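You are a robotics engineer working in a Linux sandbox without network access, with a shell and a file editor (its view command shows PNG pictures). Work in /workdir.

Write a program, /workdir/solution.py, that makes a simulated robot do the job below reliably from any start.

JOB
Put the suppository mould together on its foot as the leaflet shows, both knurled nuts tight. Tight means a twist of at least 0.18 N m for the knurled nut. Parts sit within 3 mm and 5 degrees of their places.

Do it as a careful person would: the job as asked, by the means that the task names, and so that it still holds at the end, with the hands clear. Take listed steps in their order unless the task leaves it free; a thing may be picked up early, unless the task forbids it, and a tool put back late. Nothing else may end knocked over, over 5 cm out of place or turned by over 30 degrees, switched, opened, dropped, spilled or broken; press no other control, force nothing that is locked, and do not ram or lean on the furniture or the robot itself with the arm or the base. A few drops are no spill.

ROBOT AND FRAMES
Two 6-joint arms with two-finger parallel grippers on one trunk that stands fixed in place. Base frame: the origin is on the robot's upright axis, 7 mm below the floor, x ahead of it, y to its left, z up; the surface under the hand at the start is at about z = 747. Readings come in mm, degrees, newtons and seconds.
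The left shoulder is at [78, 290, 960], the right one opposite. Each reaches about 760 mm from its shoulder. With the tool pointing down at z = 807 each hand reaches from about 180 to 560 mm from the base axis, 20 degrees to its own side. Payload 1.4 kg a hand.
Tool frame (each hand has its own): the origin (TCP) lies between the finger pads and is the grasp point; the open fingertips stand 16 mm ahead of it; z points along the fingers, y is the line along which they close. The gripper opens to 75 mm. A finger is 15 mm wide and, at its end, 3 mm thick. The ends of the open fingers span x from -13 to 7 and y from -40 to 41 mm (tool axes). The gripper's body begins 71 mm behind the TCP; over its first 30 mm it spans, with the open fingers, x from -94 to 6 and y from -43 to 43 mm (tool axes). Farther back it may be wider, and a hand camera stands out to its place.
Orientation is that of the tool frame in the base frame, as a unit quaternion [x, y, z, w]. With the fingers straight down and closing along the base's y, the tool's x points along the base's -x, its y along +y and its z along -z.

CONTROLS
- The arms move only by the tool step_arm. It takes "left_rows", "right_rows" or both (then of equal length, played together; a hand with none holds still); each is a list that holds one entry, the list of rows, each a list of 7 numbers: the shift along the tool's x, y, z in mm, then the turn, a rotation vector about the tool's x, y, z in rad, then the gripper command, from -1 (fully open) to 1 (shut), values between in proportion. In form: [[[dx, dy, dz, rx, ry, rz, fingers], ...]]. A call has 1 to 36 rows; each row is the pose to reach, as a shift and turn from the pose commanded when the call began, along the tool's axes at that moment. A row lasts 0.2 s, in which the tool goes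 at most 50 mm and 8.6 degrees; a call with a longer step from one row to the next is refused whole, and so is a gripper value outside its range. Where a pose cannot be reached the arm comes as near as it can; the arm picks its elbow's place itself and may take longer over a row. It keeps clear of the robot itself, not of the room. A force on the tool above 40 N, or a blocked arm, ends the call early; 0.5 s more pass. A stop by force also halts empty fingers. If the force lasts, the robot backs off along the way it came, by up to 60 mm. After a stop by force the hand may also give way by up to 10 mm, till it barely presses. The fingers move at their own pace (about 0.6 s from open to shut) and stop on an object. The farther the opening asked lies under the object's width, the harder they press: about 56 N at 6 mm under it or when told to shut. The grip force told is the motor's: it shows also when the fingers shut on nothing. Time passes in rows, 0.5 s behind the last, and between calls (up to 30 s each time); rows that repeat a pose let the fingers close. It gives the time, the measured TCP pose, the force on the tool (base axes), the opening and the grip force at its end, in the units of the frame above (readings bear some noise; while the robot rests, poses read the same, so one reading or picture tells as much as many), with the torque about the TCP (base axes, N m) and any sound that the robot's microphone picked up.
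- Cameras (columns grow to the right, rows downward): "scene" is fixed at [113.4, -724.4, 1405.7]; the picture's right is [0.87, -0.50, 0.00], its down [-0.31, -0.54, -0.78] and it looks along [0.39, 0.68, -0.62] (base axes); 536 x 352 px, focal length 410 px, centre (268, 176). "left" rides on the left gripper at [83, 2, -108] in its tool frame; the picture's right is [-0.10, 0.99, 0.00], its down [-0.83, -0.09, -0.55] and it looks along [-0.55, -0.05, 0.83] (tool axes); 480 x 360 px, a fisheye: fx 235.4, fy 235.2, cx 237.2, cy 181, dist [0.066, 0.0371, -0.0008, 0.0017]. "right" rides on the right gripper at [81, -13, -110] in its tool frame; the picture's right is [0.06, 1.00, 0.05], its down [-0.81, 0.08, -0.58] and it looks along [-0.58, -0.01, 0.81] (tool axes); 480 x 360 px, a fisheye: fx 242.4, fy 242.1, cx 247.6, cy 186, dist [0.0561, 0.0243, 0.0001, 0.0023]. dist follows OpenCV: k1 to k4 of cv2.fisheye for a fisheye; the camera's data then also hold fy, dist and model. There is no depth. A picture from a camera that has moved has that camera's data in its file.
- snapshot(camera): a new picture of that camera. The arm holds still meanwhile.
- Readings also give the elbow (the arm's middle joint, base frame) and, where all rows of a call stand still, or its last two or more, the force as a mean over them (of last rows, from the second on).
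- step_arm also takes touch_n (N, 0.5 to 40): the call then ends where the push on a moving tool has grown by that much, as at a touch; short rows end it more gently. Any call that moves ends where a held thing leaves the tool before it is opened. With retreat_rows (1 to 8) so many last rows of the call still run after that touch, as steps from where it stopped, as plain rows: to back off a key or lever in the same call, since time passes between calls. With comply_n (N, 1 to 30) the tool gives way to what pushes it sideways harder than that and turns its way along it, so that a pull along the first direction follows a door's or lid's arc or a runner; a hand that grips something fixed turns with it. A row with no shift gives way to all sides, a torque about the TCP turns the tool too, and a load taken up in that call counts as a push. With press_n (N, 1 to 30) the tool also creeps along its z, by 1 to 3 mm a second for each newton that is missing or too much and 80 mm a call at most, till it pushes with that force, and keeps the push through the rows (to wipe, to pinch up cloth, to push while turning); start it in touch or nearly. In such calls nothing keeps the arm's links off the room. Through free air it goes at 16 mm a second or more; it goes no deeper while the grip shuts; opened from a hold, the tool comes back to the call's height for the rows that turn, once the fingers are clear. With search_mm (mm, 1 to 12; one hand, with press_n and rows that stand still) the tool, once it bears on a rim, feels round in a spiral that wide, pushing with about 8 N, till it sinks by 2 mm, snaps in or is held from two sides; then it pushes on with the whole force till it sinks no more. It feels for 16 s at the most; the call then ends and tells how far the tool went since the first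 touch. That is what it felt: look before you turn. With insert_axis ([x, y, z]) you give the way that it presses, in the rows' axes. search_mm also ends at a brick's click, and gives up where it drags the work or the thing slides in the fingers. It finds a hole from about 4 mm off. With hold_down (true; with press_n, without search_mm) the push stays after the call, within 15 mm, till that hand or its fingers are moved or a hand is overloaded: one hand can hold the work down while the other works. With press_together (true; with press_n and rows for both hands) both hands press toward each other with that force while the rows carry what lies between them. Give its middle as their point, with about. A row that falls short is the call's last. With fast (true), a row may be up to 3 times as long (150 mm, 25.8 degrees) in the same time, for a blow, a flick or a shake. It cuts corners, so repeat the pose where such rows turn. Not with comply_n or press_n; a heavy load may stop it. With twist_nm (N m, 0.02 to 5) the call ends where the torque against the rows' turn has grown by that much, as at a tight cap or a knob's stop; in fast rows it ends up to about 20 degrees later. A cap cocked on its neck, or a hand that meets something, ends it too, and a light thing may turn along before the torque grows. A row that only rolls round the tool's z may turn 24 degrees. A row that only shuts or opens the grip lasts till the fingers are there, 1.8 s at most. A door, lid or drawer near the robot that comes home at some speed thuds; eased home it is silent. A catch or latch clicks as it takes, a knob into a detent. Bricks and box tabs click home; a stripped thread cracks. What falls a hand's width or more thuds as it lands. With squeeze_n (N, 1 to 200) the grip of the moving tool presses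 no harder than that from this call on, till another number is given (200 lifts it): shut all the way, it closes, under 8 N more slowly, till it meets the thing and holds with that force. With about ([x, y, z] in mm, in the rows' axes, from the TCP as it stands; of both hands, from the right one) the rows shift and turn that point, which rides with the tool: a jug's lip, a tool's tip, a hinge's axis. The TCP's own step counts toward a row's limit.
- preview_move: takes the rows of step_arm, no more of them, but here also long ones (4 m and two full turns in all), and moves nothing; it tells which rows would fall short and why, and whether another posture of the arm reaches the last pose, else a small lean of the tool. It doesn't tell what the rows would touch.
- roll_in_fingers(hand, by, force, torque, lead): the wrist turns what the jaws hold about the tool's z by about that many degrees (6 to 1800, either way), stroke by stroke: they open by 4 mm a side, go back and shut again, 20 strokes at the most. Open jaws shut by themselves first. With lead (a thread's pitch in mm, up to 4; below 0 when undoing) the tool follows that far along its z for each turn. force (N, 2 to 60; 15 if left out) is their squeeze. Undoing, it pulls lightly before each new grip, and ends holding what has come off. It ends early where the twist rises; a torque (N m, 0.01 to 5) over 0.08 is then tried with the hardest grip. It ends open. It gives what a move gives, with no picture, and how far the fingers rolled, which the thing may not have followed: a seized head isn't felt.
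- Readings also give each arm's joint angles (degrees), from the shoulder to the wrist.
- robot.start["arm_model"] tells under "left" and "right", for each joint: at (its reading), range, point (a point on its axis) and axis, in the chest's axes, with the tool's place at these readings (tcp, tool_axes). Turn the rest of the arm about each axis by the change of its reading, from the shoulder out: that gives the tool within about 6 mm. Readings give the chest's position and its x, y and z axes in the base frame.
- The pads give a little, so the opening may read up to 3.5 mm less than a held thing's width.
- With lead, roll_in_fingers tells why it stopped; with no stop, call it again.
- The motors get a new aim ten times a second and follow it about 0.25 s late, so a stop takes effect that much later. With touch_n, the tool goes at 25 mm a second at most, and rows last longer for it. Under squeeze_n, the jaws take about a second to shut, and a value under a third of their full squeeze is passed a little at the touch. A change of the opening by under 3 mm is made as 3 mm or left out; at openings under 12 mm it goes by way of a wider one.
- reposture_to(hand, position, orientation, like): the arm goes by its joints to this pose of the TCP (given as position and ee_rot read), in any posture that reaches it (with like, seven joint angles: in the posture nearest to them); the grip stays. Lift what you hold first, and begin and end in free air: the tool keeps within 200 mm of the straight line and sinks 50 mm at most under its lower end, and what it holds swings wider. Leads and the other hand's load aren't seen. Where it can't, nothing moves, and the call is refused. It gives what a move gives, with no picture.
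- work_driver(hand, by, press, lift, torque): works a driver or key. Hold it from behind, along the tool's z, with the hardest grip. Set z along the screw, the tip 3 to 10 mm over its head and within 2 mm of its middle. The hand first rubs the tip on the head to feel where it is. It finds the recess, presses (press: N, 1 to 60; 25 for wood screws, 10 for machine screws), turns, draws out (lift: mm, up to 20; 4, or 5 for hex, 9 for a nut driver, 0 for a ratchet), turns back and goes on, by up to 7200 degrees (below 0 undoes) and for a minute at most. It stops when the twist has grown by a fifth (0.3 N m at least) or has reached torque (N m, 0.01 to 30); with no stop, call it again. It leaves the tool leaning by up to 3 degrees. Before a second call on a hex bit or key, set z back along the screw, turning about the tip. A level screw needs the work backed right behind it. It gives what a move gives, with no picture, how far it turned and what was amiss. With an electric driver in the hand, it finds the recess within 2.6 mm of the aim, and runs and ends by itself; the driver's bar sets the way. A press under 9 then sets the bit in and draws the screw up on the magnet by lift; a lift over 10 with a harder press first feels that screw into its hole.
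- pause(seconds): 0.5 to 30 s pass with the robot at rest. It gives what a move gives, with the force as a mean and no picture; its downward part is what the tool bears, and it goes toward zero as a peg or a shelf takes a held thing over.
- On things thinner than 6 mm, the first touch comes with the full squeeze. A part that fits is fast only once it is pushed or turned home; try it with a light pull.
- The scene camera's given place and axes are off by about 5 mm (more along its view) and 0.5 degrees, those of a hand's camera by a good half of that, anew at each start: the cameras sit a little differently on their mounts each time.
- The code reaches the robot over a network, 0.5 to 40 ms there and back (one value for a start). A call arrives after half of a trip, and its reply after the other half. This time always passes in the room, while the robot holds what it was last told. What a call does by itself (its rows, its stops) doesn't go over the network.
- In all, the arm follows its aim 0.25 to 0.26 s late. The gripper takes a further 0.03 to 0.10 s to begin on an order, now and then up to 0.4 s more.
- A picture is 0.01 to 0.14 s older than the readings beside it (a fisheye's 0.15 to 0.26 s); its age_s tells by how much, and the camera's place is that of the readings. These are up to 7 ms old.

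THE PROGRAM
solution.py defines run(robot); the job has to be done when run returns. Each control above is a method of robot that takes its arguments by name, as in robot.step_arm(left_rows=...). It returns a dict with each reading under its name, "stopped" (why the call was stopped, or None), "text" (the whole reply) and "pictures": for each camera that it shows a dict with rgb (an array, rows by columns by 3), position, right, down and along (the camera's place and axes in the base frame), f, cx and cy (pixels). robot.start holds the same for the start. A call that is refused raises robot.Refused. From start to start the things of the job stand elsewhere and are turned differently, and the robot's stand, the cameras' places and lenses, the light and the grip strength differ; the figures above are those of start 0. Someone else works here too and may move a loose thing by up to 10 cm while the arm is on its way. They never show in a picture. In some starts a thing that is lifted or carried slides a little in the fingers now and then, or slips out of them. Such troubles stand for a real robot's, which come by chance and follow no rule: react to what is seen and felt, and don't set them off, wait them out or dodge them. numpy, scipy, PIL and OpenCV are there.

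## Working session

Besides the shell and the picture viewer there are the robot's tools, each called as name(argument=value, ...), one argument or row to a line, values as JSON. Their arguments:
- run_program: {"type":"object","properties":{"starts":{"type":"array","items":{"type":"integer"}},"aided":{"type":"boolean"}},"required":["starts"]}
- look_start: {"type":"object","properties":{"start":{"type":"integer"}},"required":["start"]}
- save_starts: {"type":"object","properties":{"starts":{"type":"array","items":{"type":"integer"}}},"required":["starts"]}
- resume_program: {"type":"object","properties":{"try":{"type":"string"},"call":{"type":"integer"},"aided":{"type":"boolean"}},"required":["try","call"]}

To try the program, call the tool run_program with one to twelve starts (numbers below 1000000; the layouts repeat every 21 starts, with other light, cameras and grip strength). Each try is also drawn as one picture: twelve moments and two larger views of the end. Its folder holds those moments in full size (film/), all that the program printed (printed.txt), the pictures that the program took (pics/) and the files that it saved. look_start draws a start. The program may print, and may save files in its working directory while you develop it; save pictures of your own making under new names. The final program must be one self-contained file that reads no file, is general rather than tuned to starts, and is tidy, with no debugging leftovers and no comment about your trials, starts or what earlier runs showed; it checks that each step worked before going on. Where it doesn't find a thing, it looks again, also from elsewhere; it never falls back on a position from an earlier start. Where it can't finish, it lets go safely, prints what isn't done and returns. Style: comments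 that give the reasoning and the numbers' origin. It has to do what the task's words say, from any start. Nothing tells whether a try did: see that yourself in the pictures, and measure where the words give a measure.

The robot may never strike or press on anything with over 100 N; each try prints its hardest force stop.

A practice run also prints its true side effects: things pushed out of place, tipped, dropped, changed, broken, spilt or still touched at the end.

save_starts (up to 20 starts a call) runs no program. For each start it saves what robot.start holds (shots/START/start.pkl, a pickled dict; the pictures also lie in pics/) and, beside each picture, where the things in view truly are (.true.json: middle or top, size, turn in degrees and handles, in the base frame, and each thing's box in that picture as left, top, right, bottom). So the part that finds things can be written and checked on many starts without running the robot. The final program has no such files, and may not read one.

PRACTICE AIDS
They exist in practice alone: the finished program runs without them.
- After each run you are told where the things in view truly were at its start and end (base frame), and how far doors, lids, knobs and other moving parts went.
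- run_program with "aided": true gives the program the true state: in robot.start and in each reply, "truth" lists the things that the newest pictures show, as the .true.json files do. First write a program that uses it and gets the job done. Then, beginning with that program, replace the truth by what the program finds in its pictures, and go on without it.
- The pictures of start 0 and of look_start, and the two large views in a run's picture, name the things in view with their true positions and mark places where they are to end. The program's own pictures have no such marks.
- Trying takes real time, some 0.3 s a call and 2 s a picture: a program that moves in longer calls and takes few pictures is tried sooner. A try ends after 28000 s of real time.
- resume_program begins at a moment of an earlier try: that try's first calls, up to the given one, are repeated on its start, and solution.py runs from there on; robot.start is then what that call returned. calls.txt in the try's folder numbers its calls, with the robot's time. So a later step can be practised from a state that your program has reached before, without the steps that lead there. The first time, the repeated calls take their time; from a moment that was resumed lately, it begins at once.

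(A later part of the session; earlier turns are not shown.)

```bash
cd /workdir && cat src/c_parts.py src/d_hand.py src/e_view.py
```

```text
# The kit at its nominal size, measured in close pictures. At a given start all of it is larger or
# smaller by one common factor, which is estimated along with the poses.
STUD_X, PIN_X = 78.0, 54.0              # the holes' distances from a plate's middle
FOOT_TOP, STUD_TOP = 16.8, 67.6
PLATES = {"tip plate": 14.0, "barrel plate": 18.0, "pouring frame": 10.0}   # thickness, in the leaflet's order
STACK_TOP = FOOT_TOP + sum(PLATES.values())
PIN_SHAFT, PIN_LENGTH = 38.0, 51.5
NUT_HUB, NUT_HEIGHT = 16.8, 29.0
LID_PLUG, LID_HEIGHT = 6.0, 26.0
# In newtons, from how far the arm sags under them.
WEIGHTS = {"tip plate": 2.9, "barrel plate": 3.0, "pouring frame": 1.6, "nut": .8, "guide pin": .3, "lid": .2}


def standing(shape, R):
    """The pose in which a shape, turned by R, stands on the plane z = 0."""
    return pose(R, -Z * (shape.hull() @ R[2]).min())


class Kind:
    """A sort of part: its shape, points of known colour, and the ways in which it can lie (the usual one first)."""

    def __init__(self, name, shape, probes, ways, count=1):
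        self.name, self.shape, self.count = name, shape, count
        self.probes = {colour: np.array(list(points), float) for colour, points in probes.items()}
        self.ways = [way if way.shape == (4, 4) else standing(shape, way) for way in ways]
        self.hull = shape.hull()
        self.middle = (self.hull.min(0) + self.hull.max(0)) / 2 * Z
        self.round, self.radius = not shape.boxes, norm(self.hull).max()

    def way(self, T):
        """The number of the way of lying that is nearest to the pose T."""
        return int(np.argmax([-abs(way[2, 2] - T[2, 2]) if self.round else way[2, :3] @ T[2, :3] for way in self.ways]))

    def period(self, way):
        """After what turn about the vertical it looks the same again when it lies that way."""
        if self.round:
            return 1 if abs(way[2, 2]) > .9 else 360
        return 180


def plate_kind(name, colour, sides):
    """sides: how well the lower edges show; the polished walls mirror the mat."""
    top = PLATES[name]
    shape = Shape().box(92, 21.95, 0, top, bottom=(sides, 0.0), upright=sides)
    for s in (-1, 1):
        shape.circle(s * STUD_X, 0, top, 4.5, 1, wall=-1).circle(s * PIN_X, 0, top, 4.3, 1, wall=-1)
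    if name == "pouring frame":
        shape.rectangle(42.25, 15.25, top, 1, wall=-1)
    return Kind(name, shape, {colour: itertools.product((-85, -45, 0, 45, 85), (-18, 18), [top])}, [np.eye(3)])


def foot_kind():
    shape = Shape().box(109.5, 42.1, 3.3, FOOT_TOP - .3, top=(1.0, 0.0))
    for x in (-STUD_X, STUD_X):
        shape.cylinder(x, FOOT_TOP, 56, 3.95, weight=.5).cylinder(x, 56, 66, 3.9)
        shape.circle(x, 0, STUD_TOP, 2.8, 1, crease=.5, n=12)
    return Kind("foot", shape, {"dark": itertools.product((-100, -40, 40, 100), (-33, 0, 33), [12])}, [np.eye(4)])


def pin_kind():
    """The origin is at the tip, z runs to the head."""
    shape = Shape().cylinder(0, PIN_SHAFT, PIN_LENGTH, 7.85).cylinder(0, 5.5, PIN_SHAFT, 3.75, weight=.4)
    shape.cylinder(0, 0, 5.5, 1.9, 3.75, weight=.4).circle(0, 0, 0, 1.9, -1, .5, 0.0, n=8)
    shape.circle(0, 0, PIN_LENGTH, 7.6, 1, crease=0.0, n=24).circle(0, 0, PIN_SHAFT, 7.7, -1, crease=0.0, n=24)
    probes = {"dark": [(3, 0, 42), (-3, 0, 47), (0, 4, 45), (0, -4, 45)], "metal": [(0, 0, z) for z in (8, 15, 22)]}
    return Kind("guide pin", shape, probes, [pose(ry(83.2), 3.4 * Z), ry(180)], count=2)


def nut_kind():
    shape = Shape().cylinder(0, 0, NUT_HUB, 8.55, weight=.6).cylinder(0, NUT_HUB, NUT_HEIGHT - 1, 14.15, weight=.6)
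    shape.circle(0, 0, NUT_HEIGHT, 13.0, 1, n=32).circle(0, 0, NUT_HEIGHT, 4.3, 1, wall=-1)
    shape.circle(0, 0, NUT_HUB, 14.1, -1, .6, 0.0, n=32).circle(0, 0, 0, 8.55, -1, .6, 0.0).circle(0, 0, 0, 4.3, -1, wall=-1)
    probes = {"brass": [rz(a) @ (r, 0, z) for r, z in ((11.5, 27), (11.5, 19), (6, 2)) for a in range(0, 360, 60)]}
    return Kind("nut", shape, probes, [np.eye(3), ry(90), ry(71.5), ry(180)], count=2)


def lid_kind():
    shape = Shape().box(43.8, 18.85, LID_PLUG, 9, top=(1.0, 1.0), bottom=(0.0, 0.0), upright=0.0)
    shape.box(15.1, 5.45, 9, LID_HEIGHT, top=(.3, 0.0), bottom=(0.0, 0.0), upright=.3)
    return Kind("lid", shape, {"light": itertools.product((-39, 0, 39), (-14, 14), [9])}, [np.eye(4)])


def block_kind():
    """The block that the pins are kept in. It is no part of the mould, only something to keep clear of."""
    shape = Shape().box(45, 22.5, 0, 34, top=(1.0, .3), bottom=(1.0, .3))
    probes = {"bare": itertools.product((-40, 40), (-18, 18), (5, 29)), "light": [(0, 0, 34), (45, 0, 17), (0, 22, 17)]}
    return Kind("pin block", shape, probes, [np.eye(3), rx(90), ry(-90)])


KINDS = {kind.name: kind for kind in (
    foot_kind(), plate_kind("tip plate", "brass", .2), plate_kind("barrel plate", "light", 0.0),
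    plate_kind("pouring frame", "blue", .3), block_kind(), lid_kind(), nut_kind(), pin_kind())}




# ----------------------------------------------------------------------------------------------
# The hand's own shape, in the tool frame
# ----------------------------------------------------------------------------------------------

# Sections of a finger from its outline in the hand cameras: z, thickness, x of the back edge.
FINGER = np.array([[15.4, 2.8, -2], [9.6, 3.73, -9.5], [1.6, 5.21, -16.8], [-8.4, 6.78, -23.2], [-18.4, 10.03, -29.8],
                   [-33.4, 16.39, -40.1], [-48.4, 22.62, -51], [-59.4, 24.25, -60]])
FINGER_FRONT, FINGERTIP = 6.6, np.array([2.6, 0.0, 15.4])
PAD = np.array([2.0, 0.0, 11.0])        # the middle of the last centimetre of the pads, which does the holding
FULLY_OPEN = 75.0


def block_points(xs, ys, zs):
    """Points over the faces of a block, closer together than a stud could pass unnoticed."""
    points = np.array(list(itertools.product(*(np.linspace(a, b, 2 + int((b - a) / 12)) for a, b in (xs, ys, zs)))))
    return points[((points == points.min(0)) | (points == points.max(0))).any(1)]


HAND_BODY = [block_points((-94, 7), (-50, 50), (-100, -64)), block_points((-80, -8), (-36, 36), (-240, -100))]
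HAND_CAMERA = [block_points((62, 102), (-30, 30), (-135, -95)), block_points((-10, 70), (-15, 15), (-160, -115))]


def finger_hulls(opening):
    """Point sets whose convex hulls make up the two fingers."""
    return [np.array([(x, side * (opening / 2 + y), z) for z, thick, back in FINGER[i:i + 2]
                      for x, y in ((FINGER_FRONT, 0), (FINGER_FRONT, thick), (back, 0), (back, thick * .7))])
            for side in (-1, 1) for i in range(len(FINGER) - 1)]


@functools.cache
def finger_points(opening):
    """Points over the fingers. Their backs, which the camera sees only in part, are taken to run straight to the body's corner."""
    hulls = np.array(finger_hulls(opening))
    backs = [np.linspace((-17, side * opening / 2, 2), (-94, side * (opening / 2 + out), -64), 10) for side in (-1, 1) for out in (0, 20)]
    return np.unique(np.round(np.vstack([(hulls[:, :, None] + hulls[:, None, 1::2]).reshape(-1, 3) / 2, *backs]), 1), axis=0)


class FingerOutline:
    """The fingers' edges as their own camera sees them, in the manner of a Shape."""

    def __init__(self, opening):
        self.shape = Shape()
        z, thick, back = FINGER[1:].T
        for side in (-1, 1):
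            lines = [np.c_[FINGER_FRONT + 0 * z, side * (opening / 2 + thick), z]]
            if opening > 40:
                lines.append(np.c_[back, side * opening / 2 + 0 * z, z][:-2])
            for line in lines:
                for a, b in zip(line, line[1:]):
                    self.shape.line(a, b, X, X, step=2.0)
            self.shape.edge((FINGERTIP + side * (opening / 2 + 1.2) * Y)[None], Y, X, X, 4.0, 4.0)

    def edges(self, eye):
        return self.shape.samples[:, :3], self.shape.samples[:, 3:6], self.shape.samples[:, 12]

    def hides(self, eye, points, grow):
        return np.zeros(len(points), bool)


# ----------------------------------------------------------------------------------------------
# One picture of a hand camera: colours to find parts by, edges to measure them by
# ----------------------------------------------------------------------------------------------

GAMMA = 2.2     # a blurred edge lies at the steepest step of the light itself, not of the pixel values


def ramp(value, zero, one):
    return np.clip((value - zero) / (one - zero), 0, 1)


def colour_maps(rgb):
    """How well each pixel fits each colour, from 0 to 1. Colours are taken relative to the green
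    mat in the same picture, which cancels the camera's cast and exposure."""
    r, g, b = np.log(cv2.GaussianBlur(rgb, (0, 0), .7) + 8).transpose(2, 0, 1)
    red, blue = r - g, b - g
    green = (red + blue < -.2) & (red < -.05) & (blue < -.02)
    red0, blue0, g0 = [np.median(c[green]) for c in (red, blue, g)] if green.sum() > 2000 else (-.22, -.22, 4.9)
    red, blue, bright = red - red0, blue - blue0, g - g0
    paler = (red + blue) / -(red0 + blue0)      # 0 for the mat's green, about 1 for grey
    brass = np.maximum(ramp(red - blue, .24, .36) * ramp(red, .12, .2), ramp(red - blue, .45, .6))  # olive where it mirrors the mat
    azure = ramp(blue - red, .1, .2) * ramp(blue, .12, .2)
    bare = np.maximum.reduce([ramp(paler, .35, .6), brass, azure])
    grey = bare * (1 - brass) * ramp(blue - red, .3, .2)
    return {"mat": 1 - bare, "bare": bare, "brass": brass, "blue": azure, "light": grey * ramp(bright, -.3, -.1),
            "dark": grey * ramp(bright, -.2, -.4), "metal": np.maximum(ramp(paler, .2, .45), ramp(abs(bright), .15, .35))}


def sample(image, uv):
    flat = uv.reshape(-1, 2).astype(np.float32)
    padded = np.resize(flat, (len(flat) // 1024 + 1, 1024, 2))      # cv2.remap wants a picture-shaped map
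    values = cv2.remap(image, padded, None, cv2.INTER_LINEAR, borderMode=cv2.BORDER_REPLICATE)
    return values.reshape(-1, *image.shape[2:])[:len(flat)].reshape(uv.shape[:-1] + image.shape[2:])


def scaled(T, scale):
    return pose(T[:3, :3] * scale, T[:3, 3])


class Outline:
    """The visible edge samples of a shape at some pose: pixels, normals, weights, and how each pixel
    moves with the shape's shift (mm), its turn about its origin (rad) and the scale."""

    def __init__(self, view, shape, T, scale, others):
        eye = apply(inv(T), view.eye) / scale
        local, along, weight = shape.edges(eye)
        facing = (weight > 0) & ~shape.hides(eye, local, -.3)
        local, along, weight = local[facing], along[facing], weight[facing]
        points = apply(T, local * scale)
        shown = view.shows(points, scale, others)
        self.share = weight[shown].sum() / weight.sum()
        points, along, weight = points[shown], along[shown] @ T[:3, :3].T, weight[shown]
        self.uv = view.project(points)
        per_mm = np.stack([(view.project(points + .01 * axis) - self.uv) / .01 for axis in (X, Y, Z)], -1)
        tangent = np.einsum("nij,nj->ni", per_mm, along)
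        self.weight = weight * np.minimum(norm(tangent) / 1.2, 1)     # crowded samples tell the same thing
        self.expected = self.weight * np.minimum(weight, 1)           # a faint edge may be missing altogether
        self.slack = np.maximum(1, .9 * view.lens["f"] / norm(points - view.eye))   # from close by, chamfers and glints count
        self.normal = unit(tangent) @ [[0, 1], [-1, 0]]
        lever = (points - T[:3, 3])[:, None]
        self.motion = np.dstack([per_mm, np.cross(lever, per_mm), np.sum(lever * per_mm, -1) / scale])
        self.across = np.einsum("ni,nij->nj", self.normal, self.motion)


class View:
    def __init__(self, picture, hand, state):
        self.lens, self.hand, self.state = picture, hand, state
        rgb = picture["rgb"].astype(np.float32)
        light = (rgb / 128) ** GAMMA / GAMMA
        channels = [light.mean(2), light[..., 0] - light[..., 1], .8 * (light[..., 2] - light[..., 1])]
        self.image = cv2.GaussianBlur(np.dstack(channels), (0, 0), .6)
        self.colours = {name: values.astype(np.float32) for name, values in colour_maps(rgb).items()}
        self.clear = np.pad(np.ones(np.array(rgb.shape[:2]) - 6, np.float32), 3)
        self.camera = np.eye(4)

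    @property
    def eye(self):
        return self.camera[:3, 3]

    def project(self, points):
        x, y, z = np.moveaxis((points - self.eye) @ self.camera[:3, :3], -1, 0)
        r = np.sqrt(x * x + y * y) + 1e-9
        theta, k, lens = np.arctan2(r, z), self.lens["dist"], self.lens
        t = theta * theta
        d = theta * (1 + t * (k[0] + t * (k[1] + t * (k[2] + t * k[3])))) / r
        return np.stack([lens["cx"] + lens["f"] * x * d, lens["cy"] + lens["fy"] * y * d], -1)

    def cover(self, hulls, margin):
        """Leaves out the pixels of these convex point sets, and a margin of pixels round them."""
        for hull in hulls:
            hull = (hull[:, None] + hull[None]).reshape(-1, 3) / 2 if len(hull) < 10 else hull
            hull = hull[unit(hull - self.eye) @ self.camera[:3, 2] > .1]
            if len(hull):
                outline = cv2.convexHull(np.round(self.project(hull)).astype(np.int32))
                cv2.fillConvexPoly(self.clear, outline, 0)
                cv2.polylines(self.clear, [outline], True, 0, 2 * margin)

    def shows(self, points, scale=1.0, others=()):
        """Whether each point is in the picture and behind neither a hand nor one of the other (shape, pose)."""
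        shown = sample(self.clear, self.project(points)) > .5
        for shape, T in others:
            back = inv(T)
            shown &= ~shape.hides(apply(back, self.eye) / scale, apply(back, points) / scale, 1.0)
        return shown

    def colour(self, name, points):
        """The colour's fit at each point, and whether the point is clear of the hands."""
        uv = self.project(points)
        return sample(self.colours[name], uv), sample(self.clear, uv)

    def edge_maps(self):
        """For eight directions, how much of an edge facing that way is near each pixel."""
        gx, gy = (cv2.Sobel(self.image, -1, *d) / 8 for d in ((1, 0), (0, 1)))
        level = cv2.blur(self.image[..., 0], (5, 5)) * GAMMA + .03
        xx, xy, yy = (cv2.GaussianBlur(np.sum(p, 2) / level, (0, 0), .7) for p in (gx * gx, gx * gy, gy * gy))
        facing = [(xx - yy) * float(np.cos(2 * a)) + 2 * xy * float(np.sin(2 * a)) for a in np.arange(8) * np.pi / 8]
        return np.stack([cv2.GaussianBlur(ramp(np.sqrt(np.maximum(f, 0)), .015, .09), (0, 0), 1.0) for f in facing])

    def search(self, outline, spread, reach):
        """The change of pose, among those that the covariance spread allows and that move the outline
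        by at most reach pixels, which lays it best on the picture's edges."""
        values, vectors = np.linalg.eigh(spread)
        root = vectors * np.sqrt(np.maximum(values, 0))
        motion = outline.motion @ root
        values, vectors = np.linalg.eigh(np.einsum("n,nij,nik->jk", outline.weight / outline.weight.sum(), motion, motion))
        pixels = np.sqrt(np.maximum(values, 1e-9))
        step = 1.5
        if 3 * pixels.max() < 2 * step:
            return np.zeros(7)
        while np.prod(2 * (np.minimum(3 * pixels, reach) // step) + 1) > 12000:
            step *= 1.1
        counts = (np.minimum(3 * pixels, reach) // step).astype(int)
        grid = (np.indices(2 * counts + 1).reshape(7, -1).T - counts) * step / pixels
        few = slice(None, None, 1 + len(motion) // 90)
        uv = outline.uv[few] + np.tensordot(grid, motion[few] @ vectors, (1, 2))
        u, v = np.moveaxis(np.clip(uv + .5, 0, np.array(self.clear.shape[::-1]) - 1).astype(int), -1, 0)
        facing = np.round(heading(outline.normal[few].T) / 22.5).astype(int) % 8
        found = np.where(self.clear[v, u] > 0, self.edge_maps[facing, v, u], .25)
        score = found @ outline.weight[few] / outline.weight[few].sum() - .004 * np.sum(grid ** 2, 1)
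        return root @ vectors @ grid[score.argmax()]

    def match(self, outline, reach):
        """For each sample: the offset along its normal to a clear edge within reach pixels, and that edge's strength."""
        offsets = np.arange(-reach - 1, reach + 1.01, .5)
        uv = outline.uv[:, None] + outline.normal[:, None] * offsets[:, None]
        beside = .8 * outline.normal[:, None, ::-1] * [1, -1]
        lines = sample(self.image, np.stack([uv - beside, uv, uv + beside]))
        profile = lines.mean(0)
        slope = norm(profile[:, 2:] - profile[:, :-2])
        parallel = norm(lines[2] - lines[0])[:, 1:-1] < 1.1 * slope        # to within 35 degrees
        strength = parallel * slope / np.sqrt(cv2.blur(profile[..., 0], (7, 1))[:, 1:-1] * GAMMA + .03)
        a, b, c, strength, offsets = slope[:, :-2], slope[:, 1:-1], slope[:, 2:], strength[:, 1:-1], offsets[2:-2]
        strength = strength * ((b >= a) & (b > c) & (strength > .035))
        best = np.arange(len(b)), np.argmax(np.sqrt(strength) * np.exp(-(offsets / reach) ** 2), 1)
        between = np.clip(.25 * (a - c)[best] / np.minimum((a - 2 * b + c)[best], -1e-6), -.25, .25)
        return offsets[best[1]] + between, np.minimum(strength[best] / .12, 1)

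    def fit(self, shape, T, scale, spread, others=(), reach=25):
        """Lays a shape's edges on the picture's, starting from T and scale, whose covariance is spread.
        None if too little of it is in sight."""
        outline = Outline(self, shape, T, scale, others)
        if outline.weight.sum() < 6:
            return None
        change = self.search(outline, spread, reach)
        for window in (4, 3, 3, 2, 2):
            outline = Outline(self, shape, nudged(T, change[:6]), scale + change[6], others)
            if outline.weight.sum() < 6:
                return None
            offset, strength = self.match(outline, window + round(outline.slack.mean() - 1))
            weight = outline.weight * strength / (1 + (4 * offset / window / outline.slack) ** 2) ** 2 / outline.slack
            weight = weight / .3 ** 2 / (2 + weight.sum() / 60)    # the samples share part of their error
            information = outline.across.T @ (outline.across * weight[:, None])
            pull = outline.across.T @ (weight * offset) + information @ change
            change = spread @ np.linalg.solve(np.eye(7) + information @ spread, pull)
        support = np.average((strength > 0) * ramp(abs(offset) / outline.slack, 1.2, .6), weights=outline.expected)
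        return SimpleNamespace(T=nudged(T, change[:6]), scale=scale + change[6], information=information, pull=pull,
                               support=support, share=outline.share, size=outline.weight.sum(),
                               surprise=np.sqrt(max(change @ (pull - information @ change), 0)))

    def likeness(self, kind, T, scale, others=()):
        """How well the colours at a pose are those of that kind of part."""
        fits = []
        for name, points in kind.probes.items():
            points = apply(T, points * scale)
            fits += list(self.colour(name, points)[0][self.shows(points, scale, others)])
        return np.mean(fits) if fits else 1.0

    def candidates(self, kind, way, spots, scale):
        """The poses, with the part's middle at one of the spots on the table and lying that way, in
        which it has its own colour and mat all round; the best first."""
        base = scaled(way, scale)
        base[:3, 3] = way[2, 3] * scale * Z - (base[:3, :3] @ kind.middle) * [1, 1, 0]
        hull = apply(base, kind.hull)
        name, first = next(iter(kind.probes.items()))
        first = apply(base, first)
        tops = spots + first[:, 2].mean() * Z
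        uv, mm_per_pixel = self.project(tops), norm(tops - self.eye) / self.lens["f"]
        near = mm_per_pixel < 2.4
        for colour, within in ((name, norm(first[:, :2]).min() + 3), ("mat", np.ptp(hull, axis=0).min() + 25)):
            distance = cv2.distanceTransform((self.colours[colour] * self.clear < .5).astype(np.uint8), cv2.DIST_L2, 3)
            near &= sample(distance, uv) * mm_per_pixel < within
        turns = np.array([rz(a) for a in np.arange(0, kind.period(way), min(480 / norm(hull[:, :2]).max(), 20))])
        spot, turn = (a.ravel() for a in np.meshgrid(np.flatnonzero(near), np.arange(len(turns))))
        score = np.zeros(len(spot))

        def placed(points):
            return spots[spot, None] + (points @ turns.transpose(0, 2, 1))[turn]

        for name, points in [(name, first[[0, -1]])] + [(n, apply(base, p)) for n, p in kind.probes.items()]:
            fits, clear = self.colour(name, placed(points))
            fits = np.mean(fits * clear + .5 * (1 - clear), 1)
            spot, turn, score = (a[fits > .55] for a in (spot, turn, score + fits / (1 + len(kind.probes))))
        # Of two points just outside the part, one on the table and one level with its top, one is
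        # seen against the mat from wherever the camera looks.
        outward = np.array([rz(a)[0] for a in range(0, 360, 30)])
        half = np.ptp(hull, axis=0) / 2 + 6
        ring = half * outward / abs(outward).max(1, keepdims=True)
        low, high = (fits * clear + .5 * (1 - clear) for fits, clear in
                     (self.colour("mat", placed(ring + z * Z)) for z in (0, min(hull[:, 2].max(), 2 * first[:, 2].max()))))
        round_it = np.maximum(low, high).mean(1)
        score = (score + round_it) * (round_it > .55)
        found = []
        alike = .8 if kind.name == "nut" and len(turns) > 1 else -2     # a nut on its side is a blob: several turns are tried
        while len(found) < (kind.count + 2) * (3 if alike > 0 else 1) and score.any():
            i = score.argmax()
            found.append(pose(turns[turn[i]], spots[spot[i]]) @ pose(way[:3, :3], base[:3, 3]))
            score[(norm(spots[spot] - spots[spot[i]]) < 25) & (turns[turn, 0] @ turns[turn[i], 0] > alike)] = 0
        return found
```

```bash
cd /workdir && cat src/f_world.py src/g_arms.py
```

```text
# ----------------------------------------------------------------------------------------------
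# What is where: one Kalman filter over the parts' poses and the errors in the arms' readings
# ----------------------------------------------------------------------------------------------

# An arm's hidden errors (degrees, mm): mean and spread over many bundle adjustments of its pictures.
ARM_ERRORS = {"zero": ([0] * 6, [.4, .7, .6, 2.0, 1.6, 2.0]),          # the joints' zero points
              "stand": ([0, 0, 0, 0, -.5, 0], [8, 3, 3, .3, .5, .3]),  # shift and turn of the shoulder
              "mount": ([0] * 6, [2.8, 2.8, 2.8, .3, .3, .3]),         # shift and turn of the camera
              "drift": ([0] * 6, [.18, .1, .1, .15, .15, .15])}        # backlash and flex; they change as the arm moves
MIDPLANE = shift([0, .5, 0])            # the fingers meet half a millimetre beside the TCP


class Part:
    """One thing of the kit. Its pose T is relative to its holder: "table", a hand or the foot; None if lost."""

    def __init__(self, kind, slot):
        self.kind, self.name, self.slot = kind, kind.name, slot
        self.holder, self.T, self.grip = None, np.eye(4), None


class World:
    def __init__(self, arms):
        self.arms = arms
        self.x, self.spread = np.zeros(0), np.zeros(0)
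        self.scale_slot, self.table_slot = self.reserve([1.0], [.04]), self.reserve([741.0], [7.0])
        self.arm_slots = {hand: {name: self.reserve(*e) for name, e in ARM_ERRORS.items()} for hand in SIDE}
        self.parts = [Part(kind, self.reserve([0] * 6, [0] * 6)) for kind in KINDS.values() for _ in range(kind.count)]
        self.P = np.diag(self.spread ** 2)
        self.foot = self.parts[0]
        self.state = arms.state()
        self.mounts = {}
        for hand in SIDE:
            picture = arms.robot.start["pictures"][hand]
            axes = Rotation.from_matrix(np.c_[picture["right"], picture["down"], picture["along"]]).as_matrix()
            self.mounts[hand] = inv(reading(arms.robot.start, hand) @ MIDPLANE) @ pose(axes, picture["position"])

    def reserve(self, mean, spread):
        self.x, self.spread = np.r_[self.x, mean], np.r_[self.spread, spread]
        return np.arange(len(self.x) - len(mean), len(self.x))

    def named(self, name):
        return [part for part in self.parts if part.name == name]

    @property
    def scale(self):
        return self.x[self.scale_slot[0]]

    @property
    def table(self):
        return self.x[self.table_slot[0]]

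    # ---- frames ------------------------------------------------------------------------------

    def error(self, hand, name):
        return self.x[self.arm_slots[hand][name]]

    def stand(self, hand):
        e = self.error(hand, "stand")
        return shift(e[:3]) @ turned_about(rot(np.radians(e[3:])), SHOULDER[hand])

    def joint_error(self, hand):
        return self.error(hand, "zero") + self.error(hand, "drift")

    def tool(self, hand, q=None):
        """Where the tool truly is, now or at the joint readings q."""
        q = self.state[hand].q if q is None else q
        return self.stand(hand) @ forward(hand, q + self.joint_error(hand)) @ MIDPLANE

    def posture(self, hand, T):
        """The joint readings at which the tool truly is at T; None beyond the arm's length."""
        q = joints(hand, inv(self.stand(hand)) @ T @ inv(MIDPLANE))
        return None if q is None else q - self.joint_error(hand)

    def camera(self, hand):
        e = self.error(hand, "mount")
        return self.tool(hand) @ nudged(self.mounts[hand], np.r_[e[:3], np.radians(e[3:])])

    def frame(self, holder):
        if isinstance(holder, Part):
            return self.frame(holder.holder) @ nudged(holder.T, self.x[holder.slot])
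        return self.tool(holder) if holder in SIDE else shift(self.table * Z)

    def hull(self, part, T=None):
        return apply(self.frame(part) if T is None else T, part.kind.hull * self.scale)

    def middle(self, part):
        return apply(self.frame(part), part.kind.middle * self.scale)

    def mould(self):
        return [part for part in self.parts if self.foot in (part, part.holder)]

    def distance(self, part, points):
        return part.kind.shape.distance(apply(inv(self.frame(part)), points) / self.scale) * self.scale

    def slots_of(self, holder):
        if isinstance(holder, Part):
            return np.r_[holder.slot, self.slots_of(holder.holder)]
        return np.concatenate(list(self.arm_slots[holder].values())) if holder in SIDE else self.table_slot

    def sensitivity(self, frame, holder):
        """How frame(holder) shifts and turns with each entry of the state."""
        T, J = frame(holder), np.zeros((6, len(self.x)))
        for i in self.slots_of(holder):
            self.x[i] += 1e-4
            J[:, i] = gap(frame(holder), T) / 1e-4
            self.x[i] -= 1e-4
        return J

    # ---- changes -----------------------------------------------------------------------------

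    def follow(self, state):
        """Takes over the arms' readings. What is known of the drift fades over some 15 degrees of motion."""
        for hand in SIDE:
            moved, slot = norm(state[hand].q - self.state[hand].q), self.arm_slots[hand]["drift"]
            kept = np.exp(-moved / 15 - .1 * min(moved, 1))
            self.x[slot] *= kept
            self.P[slot] *= kept
            self.P[:, slot] *= kept
            self.P[slot, slot] += (1 - kept ** 2) * self.spread[slot] ** 2
        self.state = state

    def put(self, part, holder, T, mm, degrees, pivot=None):
        """Notes that a part is now held by holder at about T (base frame)."""
        part.holder, part.T, self.x[part.slot] = holder, inv(self.frame(holder)) @ T, 0
        self.P[part.slot], self.P[:, part.slot] = 0, 0
        self.doubt(part, mm, degrees, pivot)

    def doubt(self, part, mm, degrees, pivot=None):
        """Notes that a part may have shifted and turned so much, along and about its holder's axes."""
        pivot = apply(part.T, part.kind.middle) if pivot is None else pivot
        spread = np.diag(np.r_[np.broadcast_to(mm, 3), np.radians(np.broadcast_to(degrees, 3))])
        spread[:3, 3:] = np.cross(spread[3:, 3:], part.T[:3, 3] - pivot).T
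        self.P[np.ix_(part.slot, part.slot)] += spread @ spread.T

    def resting(self, kind, T):
        """The pose on the table below T, in the nearest of the ways in which that kind of part can lie."""
        way = kind.ways[kind.way(T)]
        level = 2 if abs(way[2, 2]) < .9 else 0
        R = rz(heading(T[:3, level]) - heading(way[:3, level])) @ way[:3, :3]
        origin = apply(T, kind.middle * self.scale) - R @ kind.middle * self.scale
        return pose(R, [*origin[:2], self.table + way[2, 3] * self.scale])

    def lay(self, part, T, mm, degrees):
        """Notes that a part lies on the table at about T."""
        T = self.resting(part.kind, T)
        self.put(part, "table", T, [mm, mm, .15], [.05, .05, degrees if part.kind.period(T) > 1 else 0])

    def lose(self, part):
        """Notes that a part is gone. Its pose still tells where to begin the search."""
        part.T, part.holder = inv(self.frame("table")) @ self.frame(part), None

    def unsettle(self, part, mm, degrees):
        """Notes that a part may have slid so far on whatever it lies on."""
        self.doubt(part, [mm, mm, 0], [0, 0, degrees if part.kind.period(part.T) > 1 else 0])

    def jolt(self, part):
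        """Notes that a part may have slid in the fingers, stuck on its way down, or been brushed aside."""
        if part.holder in SIDE:
            self.doubt(part, [4, .3, 4], [1, 8, 1], PAD)
        elif part.holder == "table":
            self.unsettle(part, 5, 10)
        elif part.name not in PLATES or part is self.mould()[-1]:
            self.doubt(part, [.5, .5, 4], [1.5, 1.5, .3])

    # ---- looking -----------------------------------------------------------------------------

    def others(self, part):
        return [(p.kind.shape, self.frame(p)) for p in self.parts if p.holder and p is not part]

    def relative(self, view, holder):
        """How a frame as seen from the view's camera, and the scale, change with each entry of the state."""
        G = np.vstack([self.sensitivity(self.frame, holder) - view.sensitivity, np.eye(len(self.x))[self.scale_slot]])
        G[:3] -= np.cross(view.sensitivity[3:].T, self.frame(holder)[:3, 3] - view.eye).T
        return G

    def absorb(self, fit):
        PG = self.P @ fit.G.T
        gain = PG @ np.linalg.inv(np.eye(7) + fit.information @ fit.G @ PG)
        self.x += gain @ fit.pull
        self.P -= gain @ fit.information @ PG.T
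        self.P = (self.P + self.P.T) / 2
        self.fold()

    def fold(self):
        for part in self.parts:
            part.T, self.x[part.slot] = nudged(part.T, self.x[part.slot]), 0

    def examine(self, view, part, reach=25):
        """The fit of a part where it is believed to be, with a verdict from 0 to 1 on whether it is there."""
        view.camera = self.camera(view.hand)
        others, G = self.others(part), self.relative(view, part)
        fit = view.fit(part.kind.shape, self.frame(part), self.scale, G @ self.P @ G.T, others, reach)
        if fit:
            likeness = view.likeness(part.kind, fit.T, fit.scale, others)
            fit.G, fit.verdict = G, fit.support * ramp(likeness, .1, .6) * ramp(fit.surprise, 12, 6)
        return fit

    def view(self, hand, picture):
        view = View(picture, hand, self.state)
        self.stage(view)
        for h, arm in self.state.items():
            hulls = finger_hulls(arm.opening) + HAND_BODY + (HAND_CAMERA if h != hand else [])
            view.cover([apply(self.tool(h), hull) for hull in hulls], 3)
        return view

    def stage(self, view):
        self.follow(view.state)
        view.camera, view.sensitivity = self.camera(view.hand), self.sensitivity(self.camera, view.hand)

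    def measure_mount(self, hand, picture):
        """The open fingers are in every picture, and they tell how the camera sits on its bracket."""
        view = View(picture, hand, self.state)
        self.stage(view)
        G = self.relative(view, hand)
        G[6] = 0                # the fingers do not share the kit's scale
        fit = view.fit(FingerOutline(self.state[hand].opening), self.tool(hand), 1.0, G @ self.P @ G.T)
        fit.G = G
        if fit.support > .5:
            self.absorb(fit)
        return fit.support > .5

    def track(self, view):
        """Refines all that the view shows. The clearest fits go first and narrow the search for the rest.
        view.seen gets the parts found in their places, view.missed the near ones that should have been."""
        self.stage(view)
        view.seen, view.missed = {}, {}
        view.fits = {}  #DEV
        for needed in (.88, .56):
            for part in self.parts:
                fit = part.holder and part not in view.seen and self.examine(view, part)
                view.fits[part] = fit or view.fits.get(part)  #DEV
                if not fit or fit.share < .28 and fit.size < 40:
                    continue
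                near = norm(fit.T[:3, 3] - view.eye) < 300
                if near and needed < .8 and fit.verdict < .8:
                    fit = self.reconsider(view, part, fit)
                    view.fits[part] = fit  #DEV
                if fit.verdict > needed - .06 * part.kind.round:
                    self.absorb(fit)
                    view.seen[part] = fit
                elif near and needed < .8 and fit.share > .45:
                    view.missed[part] = fit
        if self.foot in view.missed and any(part in view.seen for part in self.mould()):
            view.seen[self.foot] = view.missed.pop(self.foot)
        view.camera = self.camera(view.hand)

    def reconsider(self, view, part, poor):
        """A poor fit is given up for a clearly better one nearby."""
        P = self.P.copy()
        self.jolt(part)
        fit = self.examine(view, part)
        if fit and fit.verdict > max(poor.verdict + .15, .7) and fit.size > .7 * poor.size:
            note("  jolted", part.name, poor.verdict, fit.verdict, gap(fit.T, self.frame(part)) * [1, 1, 1, 57, 57, 57])  #DEV
            return fit
        self.P = P
        return poor

    def vacated(self, view, part):
        """Whether the view shows plain mat where a missed part was."""
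        points = apply(self.frame(part), next(iter(part.kind.probes.values())) * self.scale)
        return view.missed[part].support < .45 and np.mean(np.prod(view.colour("mat", points), 0)) > .5

    def sightings(self, view, part, needed):
        """The fits of a lost part anywhere on the table, away from the parts that are known."""
        self.stage(view)
        kind, last, found = part.kind, part.T, []
        step = 3 if kind.round else 5
        spots = np.mgrid[130:900:step, -800:700:step, 0:1].reshape(3, -1).T + self.table * Z
        spots = spots[norm(spots - view.eye) < 600]
        for other in self.parts:
            if other.holder == "table":
                near = np.flatnonzero(abs(spots[:, 1] - other.T[1, 3]) < other.kind.radius + 15)
                spots = np.delete(spots, near[self.distance(other, spots[near] + 8 * Z) < 3], 0)
        for T in [self.frame(part)] + [T for way in kind.ways for T in view.candidates(kind, way, spots, self.scale)]:
            self.lay(part, T, 100, 20)
            fit = self.examine(view, part, reach=8)
            if fit and fit.verdict > needed and (fit.share > .7 or fit.share > .4 and fit.size > 50):
                fit.view, fit.camera = view, view.camera
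                fit.merit = fit.size * (fit.verdict - needed + .05) * (1 if kind.way(T) else 1.5)
                found.append(fit)
        part.holder, part.T = None, last
        return found

    def discover(self, views, parts, needed=.75):
        """Looks for lost parts in these views; the clearest sighting of each counts."""
        for name in KINDS:
            lost = [part for part in parts if part.name == name and not part.holder]
            found = [fit for view in views for fit in self.sightings(view, lost[0], needed)] if lost else []
            while lost and found:
                best = max(found, key=lambda fit: fit.merit)
                middle = apply(best.T, KINDS[name].middle)
                found = [fit for fit in found if norm(apply(fit.T, KINDS[name].middle) - middle) > 22]
                part = min(lost, key=lambda p: norm(p.T[:2, 3] - best.T[:2, 3]))
                turn = 180 * (part is self.foot and best.T[:3, 0] @ part.T[:3, 0] < 0)    # its ends keep their names
                self.stage(best.view)
                self.lay(part, best.T @ pose(rz(turn)), 100, 20)
                fit = self.examine(best.view, part, reach=8)
                if fit and fit.verdict > needed - .05:
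                    self.absorb(fit)
                    best.view.seen[part] = fit
                    lost.remove(part)
                else:
                    part.holder = None

    def calibrate(self, views):
        """The first estimate. The readings are degrees off, too far for the filter to begin from, so the
        large parts are found in each view by itself, and the arms' errors are adjusted till the views agree."""
        seen = []
        for part in self.parts[:4]:
            fits = [max(found, key=lambda fit: fit.merit) for view in views if (found := self.sightings(view, part, .75))]
            groups = [[f for f in fits if norm(f.T[:3, 3] - fit.T[:3, 3]) < 70] for fit in fits]
            group = max(groups, key=lambda g: sum(fit.merit for fit in g), default=[])
            seen += [(part, fit) for fit in sorted(group, key=lambda fit: fit.merit)]
        for part, fit in seen:
            self.lay(part, fit.T, 100, 20)
        free = np.flatnonzero(np.diag(self.P))
        drift = np.concatenate([slots["drift"] for slots in self.arm_slots.values()])
        prior, mean = np.linalg.inv(self.P[np.ix_(free, free)]), self.x[free]
        for tolerance in (3000, 1000, 300, 100, 30, 20):
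            H, b = prior.copy(), prior @ (mean - self.x[free])
            for part, fit in seen:
                self.stage(fit.view)
                T, G = fit.view.camera @ inv(fit.camera) @ fit.T, self.relative(fit.view, part)
                if T[:3, 0] @ self.frame(part)[:3, 0] < 0:
                    T = T @ pose(rz(180))
                error = np.r_[gap(T, self.frame(part)), fit.scale - self.scale]
                turn = block_diag(*[fit.view.camera[:3, :3] @ fit.camera[:3, :3].T] * 2, 1)
                W = turn @ fit.information @ turn.T
                W = np.linalg.solve(np.eye(7) + W @ (G[:, drift] * self.spread[drift] ** 2) @ G[:, drift].T, W)
                W /= 1 + error @ W @ error / tolerance
                G[:, drift] = 0
                H += G[:, free].T @ W @ G[:, free]
                b += G[:, free].T @ W @ error
            self.x[free] += np.linalg.solve(H, b)
        # The same pictures go through the filter next, so most of the certainty is given back.
        self.P[np.ix_(free, free)] = np.linalg.inv(prior + (H - prior) / 20)
        self.fold()


# ----------------------------------------------------------------------------------------------
# Driving the arms, in joint angles as the motors read them
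# ----------------------------------------------------------------------------------------------

# A few degrees inside the joints' ranges, and short of a straight elbow.
LOWEST, HIGHEST = np.array([-100, -20, 30, -84, 12, -113]), np.array([100, 112, 158, 84, 168, 113])
STIFFNESS = np.array([80, 80, 80, 10, 10, 10])      # N m/rad, from the force readings against the lag
FRICTION = np.array([.3, 1, .5, .55, .5, .5])       # degrees that a command may differ before the joint follows


class Mishap(Exception):
    """A step did not go as planned. The job looks again and goes on from what it finds."""


def leeway(q):
    return -np.inf if q is None else np.minimum(q - LOWEST, HIGHEST - q).min()


def lead(hand, q, force):
    """How far the command has to lie beyond the joints for the tool to exert this force."""
    T = forward(hand, q)
    metres_per_rad = np.degrees([forward(hand, q + d)[:3, 3] - T[:3, 3] for d in np.eye(6) / 1000])
    return np.degrees(metres_per_rad @ force / STIFFNESS)


def shaken(a, b, size=2.0, rows=6, fade=18):
    """From a to b in so many rows, with a shake that then fades out. Friction alone would leave the
    tool up to a centimetre off its command; after this it is within about half a millimetre."""
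    i = np.arange(rows + fade + 1)
    swing = size * ramp(i, rows + fade, rows) * np.cos(2 * np.pi * i / 3)
    return b + np.outer(ramp(i, rows, 0), a - b) + np.outer(swing, FRICTION * [1, 1, -1, 1, 1, 1])


def eased(a, b):
    """A move between two postures that starts and ends gently."""
    t = np.linspace(0, 1, 4 + int(norm(b - a) / 4))[1:]
    return a + np.outer(t * t * (3 - 2 * t), b - a)


class Arms:
    """Rows count from the pose last commanded, which no reading tells, so it is kept here as aim."""

    def __init__(self, robot):
        self.robot, self.reply = robot, robot.start
        self.aim = {hand: self.q(hand) for hand in SIDE}
        self.aim_known = {hand: False for hand in SIDE}
        self.opening = {hand: FULLY_OPEN for hand in SIDE}

    def q(self, hand):
        return joints(hand, reading(self.reply, hand))

    def state(self):
        return {hand: SimpleNamespace(q=self.q(hand), opening=self.reply[hand + "_opening"]) for hand in SIDE}

    def steps(self, hand, a, b, pace):
        """The way from a to b in steps that step_arm takes (50 mm, 8.6 degrees; more in fast rows)."""
        d = gap(forward(hand, b), forward(hand, a)) / pace
        if norm(d[:3]) < 48 and norm(d[3:]) < np.radians(8.3) and abs(b - a).max() < 9 * pace:
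            return [b]
        return self.steps(hand, a, (a + b) / 2, pace) + self.steps(hand, (a + b) / 2, b, pace)

    def play(self, hand, path, **options):
        """Commands these postures one after the other. Gives the reason if the robot stops early."""
        path = np.vstack([self.aim[hand], np.clip(path, LOWEST - 3.5, HIGHEST + 3.5)])
        path = [q for a, b in zip(path, path[1:]) for q in self.steps(hand, a, b, 1 + options.get("fast", 0))]
        fingers = float(1 - 2 * self.opening[hand] / FULLY_OPEN)
        for first in range(0, len(path), 36):
            chunk, back = path[first:first + 36], inv(forward(hand, self.aim[hand]))
            rows = [gap(back @ forward(hand, q), np.eye(4)).tolist() + [fingers] for q in chunk]
            self.reply = self.robot.step_arm(**{hand + "_rows": [rows]}, **options)
            if self.arrived(hand, chunk[-1]):
                continue
            return self.reply["stopped"]
        return None

    def arrived(self, hand, q):
        """After a stop the robot's command is about where the tool stands."""
        if self.reply["stopped"]:
            q, self.aim_known[hand] = self.q(hand), False
        self.aim[hand] = q
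        return not self.reply["stopped"]

    def reposture(self, hand, q):
        """The one absolute move, which also makes the aim known."""
        T, mirror = forward(hand, q), -SIDE[hand]
        like = [mirror * q[0], q[1], 0, q[2], q[3], 90 + mirror * (q[4] - 90), mirror * q[5]]
        self.reply = self.robot.reposture_to(hand=hand, position=T[:3, 3].tolist(), like=[float(a) for a in like],
                                             orientation=Rotation.from_matrix(T[:3, :3]).as_quat().tolist())
        self.aim_known[hand] = self.arrived(hand, q)
```

```bash
cd /workdir && cat src/h_space.py src/i_mover.py
```

```text
# ----------------------------------------------------------------------------------------------
# Room to move in
# ----------------------------------------------------------------------------------------------

CELL = 10
PLATFORM = (172, 435, 895)      # front, sides and top of the robot's own platform
HAND_POINTS = np.vstack(HAND_BODY + HAND_CAMERA)


class Space:
    """Whatever is not of the kit (leaflet, bottle, boxes) is mapped without being recognised: a point
    is free if some view looks through it onto the mat or a known part, and so is all above it."""

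    def __init__(self, world):
        self.world = world
        self.cells = np.moveaxis(np.mgrid[0:1000:CELL, -900:900:CELL, 0:400:CELL], 0, -1).astype(float)
        # What has not been seen counts as tall, but not near the shoulders, where the hands start.
        reach = np.min([norm(self.cells[:, :, 0, :2] - shoulder[:2]) for shoulder in SHOULDER.values()], 0)
        self.heights = np.where(reach < 400, 45.0, 240.0)
        self.field = None

    def carve(self, views):
        world = self.world
        for view in views:
            free = cv2.medianBlur((view.colours["mat"] > .5).astype(np.uint8), 5)
            for part in world.parts:
                hull = world.hull(part) if part.holder == "table" else None
                if hull is not None and (unit(hull - view.eye) @ view.camera[:3, 2] > .1).all():
                    outline = cv2.convexHull(np.round(view.project(hull)).astype(np.int32))
                    cv2.fillConvexPoly(free, outline, 1)
                    cv2.polylines(free, [outline], True, 1, 7)
            free = cv2.erode(free * view.clear, np.ones((3, 3)))
            for height in (130, 80, 45, 20, 0):
                seen = sample(free, view.project(self.cells[:, :, 0] + (world.table + height) * Z)) > .5
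                self.heights[seen] = np.minimum(self.heights[seen], height)
        x, y, z = np.moveaxis(self.cells, -1, 0)
        taken = (z < self.heights[..., None]) | (x < PLATFORM[0]) & (abs(y) < PLATFORM[1]) & (z + world.table < PLATFORM[2])
        self.field = (ndimage.distance_transform_edt(~taken) - .5) * CELL

    def fixed(self, points):
        """The distance of each point from what is not of the kit."""
        cells = (points - self.cells[0, 0, 0] - self.world.table * Z) / CELL
        return ndimage.map_coordinates(self.field, cells.T, order=1, mode="nearest")

    def room(self, points, ignore=(), enough=30.0):
        """The least distance of the points from everything but the table and the ignored parts."""
        world = self.world
        least = min(enough, self.fixed(points).min())
        points = points[points[:, 2] < world.table + 100 + least]
        for part in world.parts:
            if part.holder and part.holder not in SIDE and part not in ignore and least > 0:
                origin = (part if part.holder == "table" else world.foot).T[:2, 3]
                radius = (part if part.holder == "table" else world.foot).kind.radius
                near = points[norm(points[:, :2] - origin) < radius * world.scale + least]
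                if len(near):
                    least = min(least, world.distance(part, near).min())
        return least

    def hand_room(self, T, opening, touched=(), gone=()):
        """The room round a hand. Its fingers may be at the table and at the touched parts."""
        body = apply(T, HAND_POINTS)
        least = self.room(body, gone, min(20.0, body[:, 2].min() - self.world.table))
        return self.room(apply(T, finger_points(round(opening))), [*touched, *gone], least)

    def strain(self, hand, T, opening, touched=(), gone=(), rise=45):
        """How awkward it is to come down to T from so much higher: 0 if easy, infinite if impossible."""
        margin = leeway(self.world.posture(hand, T))
        if margin > 0:
            margin = min(margin, leeway(self.world.posture(hand, shift(rise * Z) @ T)) + 2)
        room = self.hand_room(T, opening, touched, gone) if margin > 0 else 0
        return ramp(margin, 15, 0) + 2 * ramp(room, 14, 2) ** 2 if room > 2 else np.inf


# ----------------------------------------------------------------------------------------------
# Moving and looking, in true poses
# ----------------------------------------------------------------------------------------------

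PARKED = {hand: np.array([35 * side, 4, 100, 74, 90, 0]) for hand, side in SIDE.items()}
DROOP = np.array([0, .25, .1, 0, 0, 0])     # where an empty arm comes to rest beyond its command
# Where each camera looks at the bench from: the wrist's bearing (inward) and distance, the hand's
# turn, the TCP's height and the tool's lean. They keep short of the tall things at the back.
LOOKOUTS = [(10, 300, 0, 930, 10), (50, 340, 0, 930, 10), (45, 450, -90, 950, 8), (15, 450, -90, 950, 8),
            (-15, 420, -80, 975, 0), (-35, 420, 80, 975, 8), (-5, 450, 90, 950, 0), (25, 450, 90, 950, 8)]


def lookout(hand, bearing, distance, turn, height, lean):
    inward = -SIDE[hand]
    R = rz(inward * (bearing + turn)) @ ry(lean) @ DOWN
    wrist = SHOULDER[hand] * [1, 1, 0] + rz(inward * bearing) @ [distance, 0, height + WRIST_TO_TCP[2]]
    return joints(hand, pose(R, wrist + R @ WRIST_TO_TCP))


class Mover:
    def __init__(self, robot):
        self.robot, self.arms = robot, Arms(robot)
        self.world = World(self.arms)
        self.space = Space(self.world)
        self.trim = {hand: np.zeros(6) for hand in SIDE}
        self.searches = self.setbacks = 0

    def load(self, hand):
        return next((part for part in self.world.parts if part.holder == hand), None)

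    # ---- moving ------------------------------------------------------------------------------

    def move(self, hand, path, force=0 * Z, **options):
        """Takes the joints along path while the tool bears its load and exerts force. The last posture
        is repeated, as the next picture will be a quarter of a second old."""
        if self.load(hand):
            force = force + WEIGHTS[self.load(hand).name] * self.world.scale ** 3 * Z
        path = [q + lead(hand, q, force) + self.trim[hand] - DROOP for q in path]
        self.command(hand, path + 2 * path[-1:], **options)

    def command(self, hand, path, **options):
        stopped = self.arms.play(hand, path, **options)
        self.world.follow(self.arms.state())
        if stopped:
            raise Mishap(f"the {hand} arm stopped: {stopped}")

    def posture(self, hand, T):
        q = self.world.posture(hand, T)
        if leeway(q) < -3:
            raise Mishap(f"the {hand} arm does not reach")
        return q

    def straight(self, hand, T, step=5.0):
        """The postures along a straight line to T, each led by the friction of the joints that move."""
        start = self.world.tool(hand)
        d = gap(T, start)
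        rows = 2 + int(max(norm(d[:3]) / step, np.degrees(norm(d[3:])) / 4))
        path = np.array([self.posture(hand, nudged(start, d * t)) for t in np.linspace(0, 1, rows + 1)])
        return path[1:] + .8 * FRICTION * np.tanh(np.diff(path, axis=0) * rows / .15)

    def glide(self, hand, T, step=5.0, force=0 * Z):
        self.move(hand, self.straight(hand, T, step), force)

    def settle(self, hand, T, within=1.0, tries=4, size=2.0):
        """Brings the tool to T in free air, shaking out the friction and trimming off what remains."""
        for _ in range(tries):
            self.move(hand, shaken(self.arms.q(hand), self.posture(hand, T), size))
            d, lag = gap(T, self.world.tool(hand)), self.posture(hand, T) - self.arms.q(hand)
            note("  settle", d[:3], np.degrees(d[3:]), "lag", lag)  #DEV
            if norm(d * [1, 1, .35, 40, 40, 60]) < within:
                return
            self.trim[hand] += lag * (.4 + .6 * ramp(abs(lag), .15, .4))

    def fingers(self, hand, opening, squeeze=None):
        self.arms.opening[hand] = opening
        self.command(hand, [self.arms.aim[hand]] * 2, **({"squeeze_n": squeeze} if squeeze else {}))
        return self.world.state[hand].opening

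    def outline(self, hand):
        """Points of the hand and its load, in the tool frame."""
        part = self.load(hand)
        fingers = [finger_points(round(o)) for o in (self.arms.opening[hand], self.world.state[hand].opening)]
        return np.vstack([HAND_POINTS, *fingers] + ([apply(part.T, part.kind.hull * self.world.scale)] if part else []))

    def route(self, hand, a, b):
        """Postures to pass between a and b: none if the way is free, else higher ones, else nearer ones."""
        world, points = self.world, self.outline(hand)

        def height(q):
            return apply(world.tool(hand, q), points)[:, 2].min() - world.table

        def room(q):
            return self.space.room(apply(world.tool(hand, q), points), enough=min(25.0, height(q)))

        def raised(q, level):
            while height(q) < level and q[1] > LOWEST[1]:
                q = np.minimum(q + [0, -1, 0, 1, 0, 0], HIGHEST)
            return q

        def drawn_in(q):
            return np.r_[q[0], PARKED[hand][1:5], q[5]]

        routes = [[a, b]] + [[a, raised(a, level), raised(b, level), b] for level in (60, 95, 125, 160)]
        routes.append(routes[-1][:2] + [drawn_in(a), drawn_in(b)] + routes[-1][2:])
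        wanted, rooms = min(22.0, room(a), room(b)) - 1, []
        for stops in routes:
            rooms.append(min(room(q) for u, v in zip(stops, stops[1:]) for q in np.linspace(u, v, 2 + int(norm(v - u) / 2))))
            if rooms[-1] > wanted:
                return stops
        if max(rooms) < min(4.0, wanted):
            raise Mishap(f"no free way for the {hand} arm")
        return routes[np.argmax(np.minimum(rooms, 13))]

    def travel(self, hand, q, opening=None):
        """Goes through free air to a posture. The other arm makes room first."""
        other = "left" if hand == "right" else "right"
        if q is not PARKED[hand] and abs(self.arms.q(other) - PARKED[other]).max() > 8:
            self.travel(other, PARKED[other])
        if not self.arms.aim_known[hand]:
            self.arms.reposture(hand, self.arms.aim[hand])
        if opening is not None:
            self.arms.opening[hand] = opening
        self.trim[hand] = np.zeros(6)
        stops = self.route(hand, self.arms.q(hand), q)
        self.move(hand, np.vstack([eased(u, v) for u, v in zip(stops, stops[1:])]))

    # ---- looking -----------------------------------------------------------------------------

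    def picture(self, hand):
        return self.robot.snapshot(camera=hand)["pictures"][hand]

    def look(self, hand, strict=False):
        """Takes a picture. A part that has left its place is sought in the rest of it."""
        world = self.world
        view = world.view(hand, self.picture(hand))
        keep(self, view)  #DEV
        world.track(view)
        gone = [part for part in view.missed if part.holder == "table" and (strict or world.vacated(view, part))]
        for part in gone:
            world.lose(part)
        world.discover([view], gone)
        record(self, view, gone)  #DEV
        return view

    def vantages(self, point, across=0 * X):
        """Postures, each from another side, in which an empty hand looks aslant at a point from close by."""
        found = []
        for hand, turn in itertools.product(SIDE, range(0, 360, 30)):
            for lean, distance in itertools.product((0, 20, 40), (60, 110, 170)) if not self.load(hand) else ():
                R = rz(turn) @ ry(-lean) @ DOWN
                T = pose(R, point - distance * R[:, 2])
                cost = self.space.strain(hand, T, 0, rise=0) + abs(lean - 25) / 40 + distance / 50 + 2 * abs(rz(turn)[:, 0] @ across)
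                if cost < np.inf:
                    found.append((cost, turn, hand, self.world.posture(hand, T)))
        while found:
            _, turn, hand, q = min(found, key=lambda post: post[0])
            yield hand, q
            found = [post for post in found if abs(wrap(post[1] - turn)) > 40]

    def peer(self, hand, q):
        self.travel(hand, q, 0)
        return self.look(hand)

    def survey(self):
        """Looks at the whole bench with both hands, which also calibrates the arms."""
        world, views = self.world, []
        for hand in SIDE:
            world.measure_mount(hand, self.robot.start["pictures"][hand])
        for hand in SIDE:
            self.arms.reposture(hand, PARKED[hand])
        for hand in SIDE:
            for place in LOOKOUTS:
                self.move(hand, eased(self.arms.q(hand), lookout(hand, *place)))
                if self.arms.opening[hand]:
                    world.measure_mount(hand, self.picture(hand))
                    self.fingers(hand, 0)
                views.append(world.view(hand, self.picture(hand)))
            self.move(hand, eased(self.arms.q(hand), PARKED[hand]))
        world.calibrate(views)
        for view in views:
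            world.track(view)
        world.discover(views, world.parts)
        for view in views:
            world.track(view)
        self.space.carve(views)
        world.follow(self.arms.state())

    def seek(self, part):
        """Looks for a lost part: from close to where it was, then from the lookouts, those that face that place
        first. Whatever faintly resembles it gets a close look. No two searches look from quite the same places."""
        world, checked = self.world, []
        note("seek", part.name, part.T[:3, 3])  #DEV
        self.searches += 1
        vary = np.sin(self.searches * np.array([1, 2, 3, 4, 5])) * [8, 10, 10, 0, 0] - [0, 10, 0, 0, 0]
        last = np.r_[part.T[:2, 3], world.table + 20]

        def aside(post):
            camera = world.tool(*post) @ world.mounts[post[0]]
            return norm(camera[:2, 3] + 80 * camera[:2, 2] - last[:2])

        posts = [(hand, np.clip(lookout(hand, *(place + vary)), LOWEST, HIGHEST)) for hand in SIDE for place in LOOKOUTS]
        posts = [*itertools.islice(self.vantages(last + 40 * Z), 1), *sorted(posts, key=aside)]
        while posts and not part.holder:
            view = self.peer(*posts.pop(0))
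            best = max(world.sightings(view, part, .42), key=lambda fit: fit.verdict, default=None)
            note("  sighting", best and (round(best.verdict, 2), best.T[:3, 3], part.kind.way(best.T), round(norm(best.T[:3, 3] - view.eye))))  #DEV
            if not best:
                continue
            spot = apply(best.T, part.kind.middle)
            again = any(norm(spot - other) < 25 for other in checked)
            if best.verdict > .75 - .13 * again:
                world.discover([view], [part], best.verdict - .05)
            elif not again:
                checked.append(spot)
                posts[:0] = itertools.islice(self.vantages(spot), 2)
        return bool(part.holder)
```

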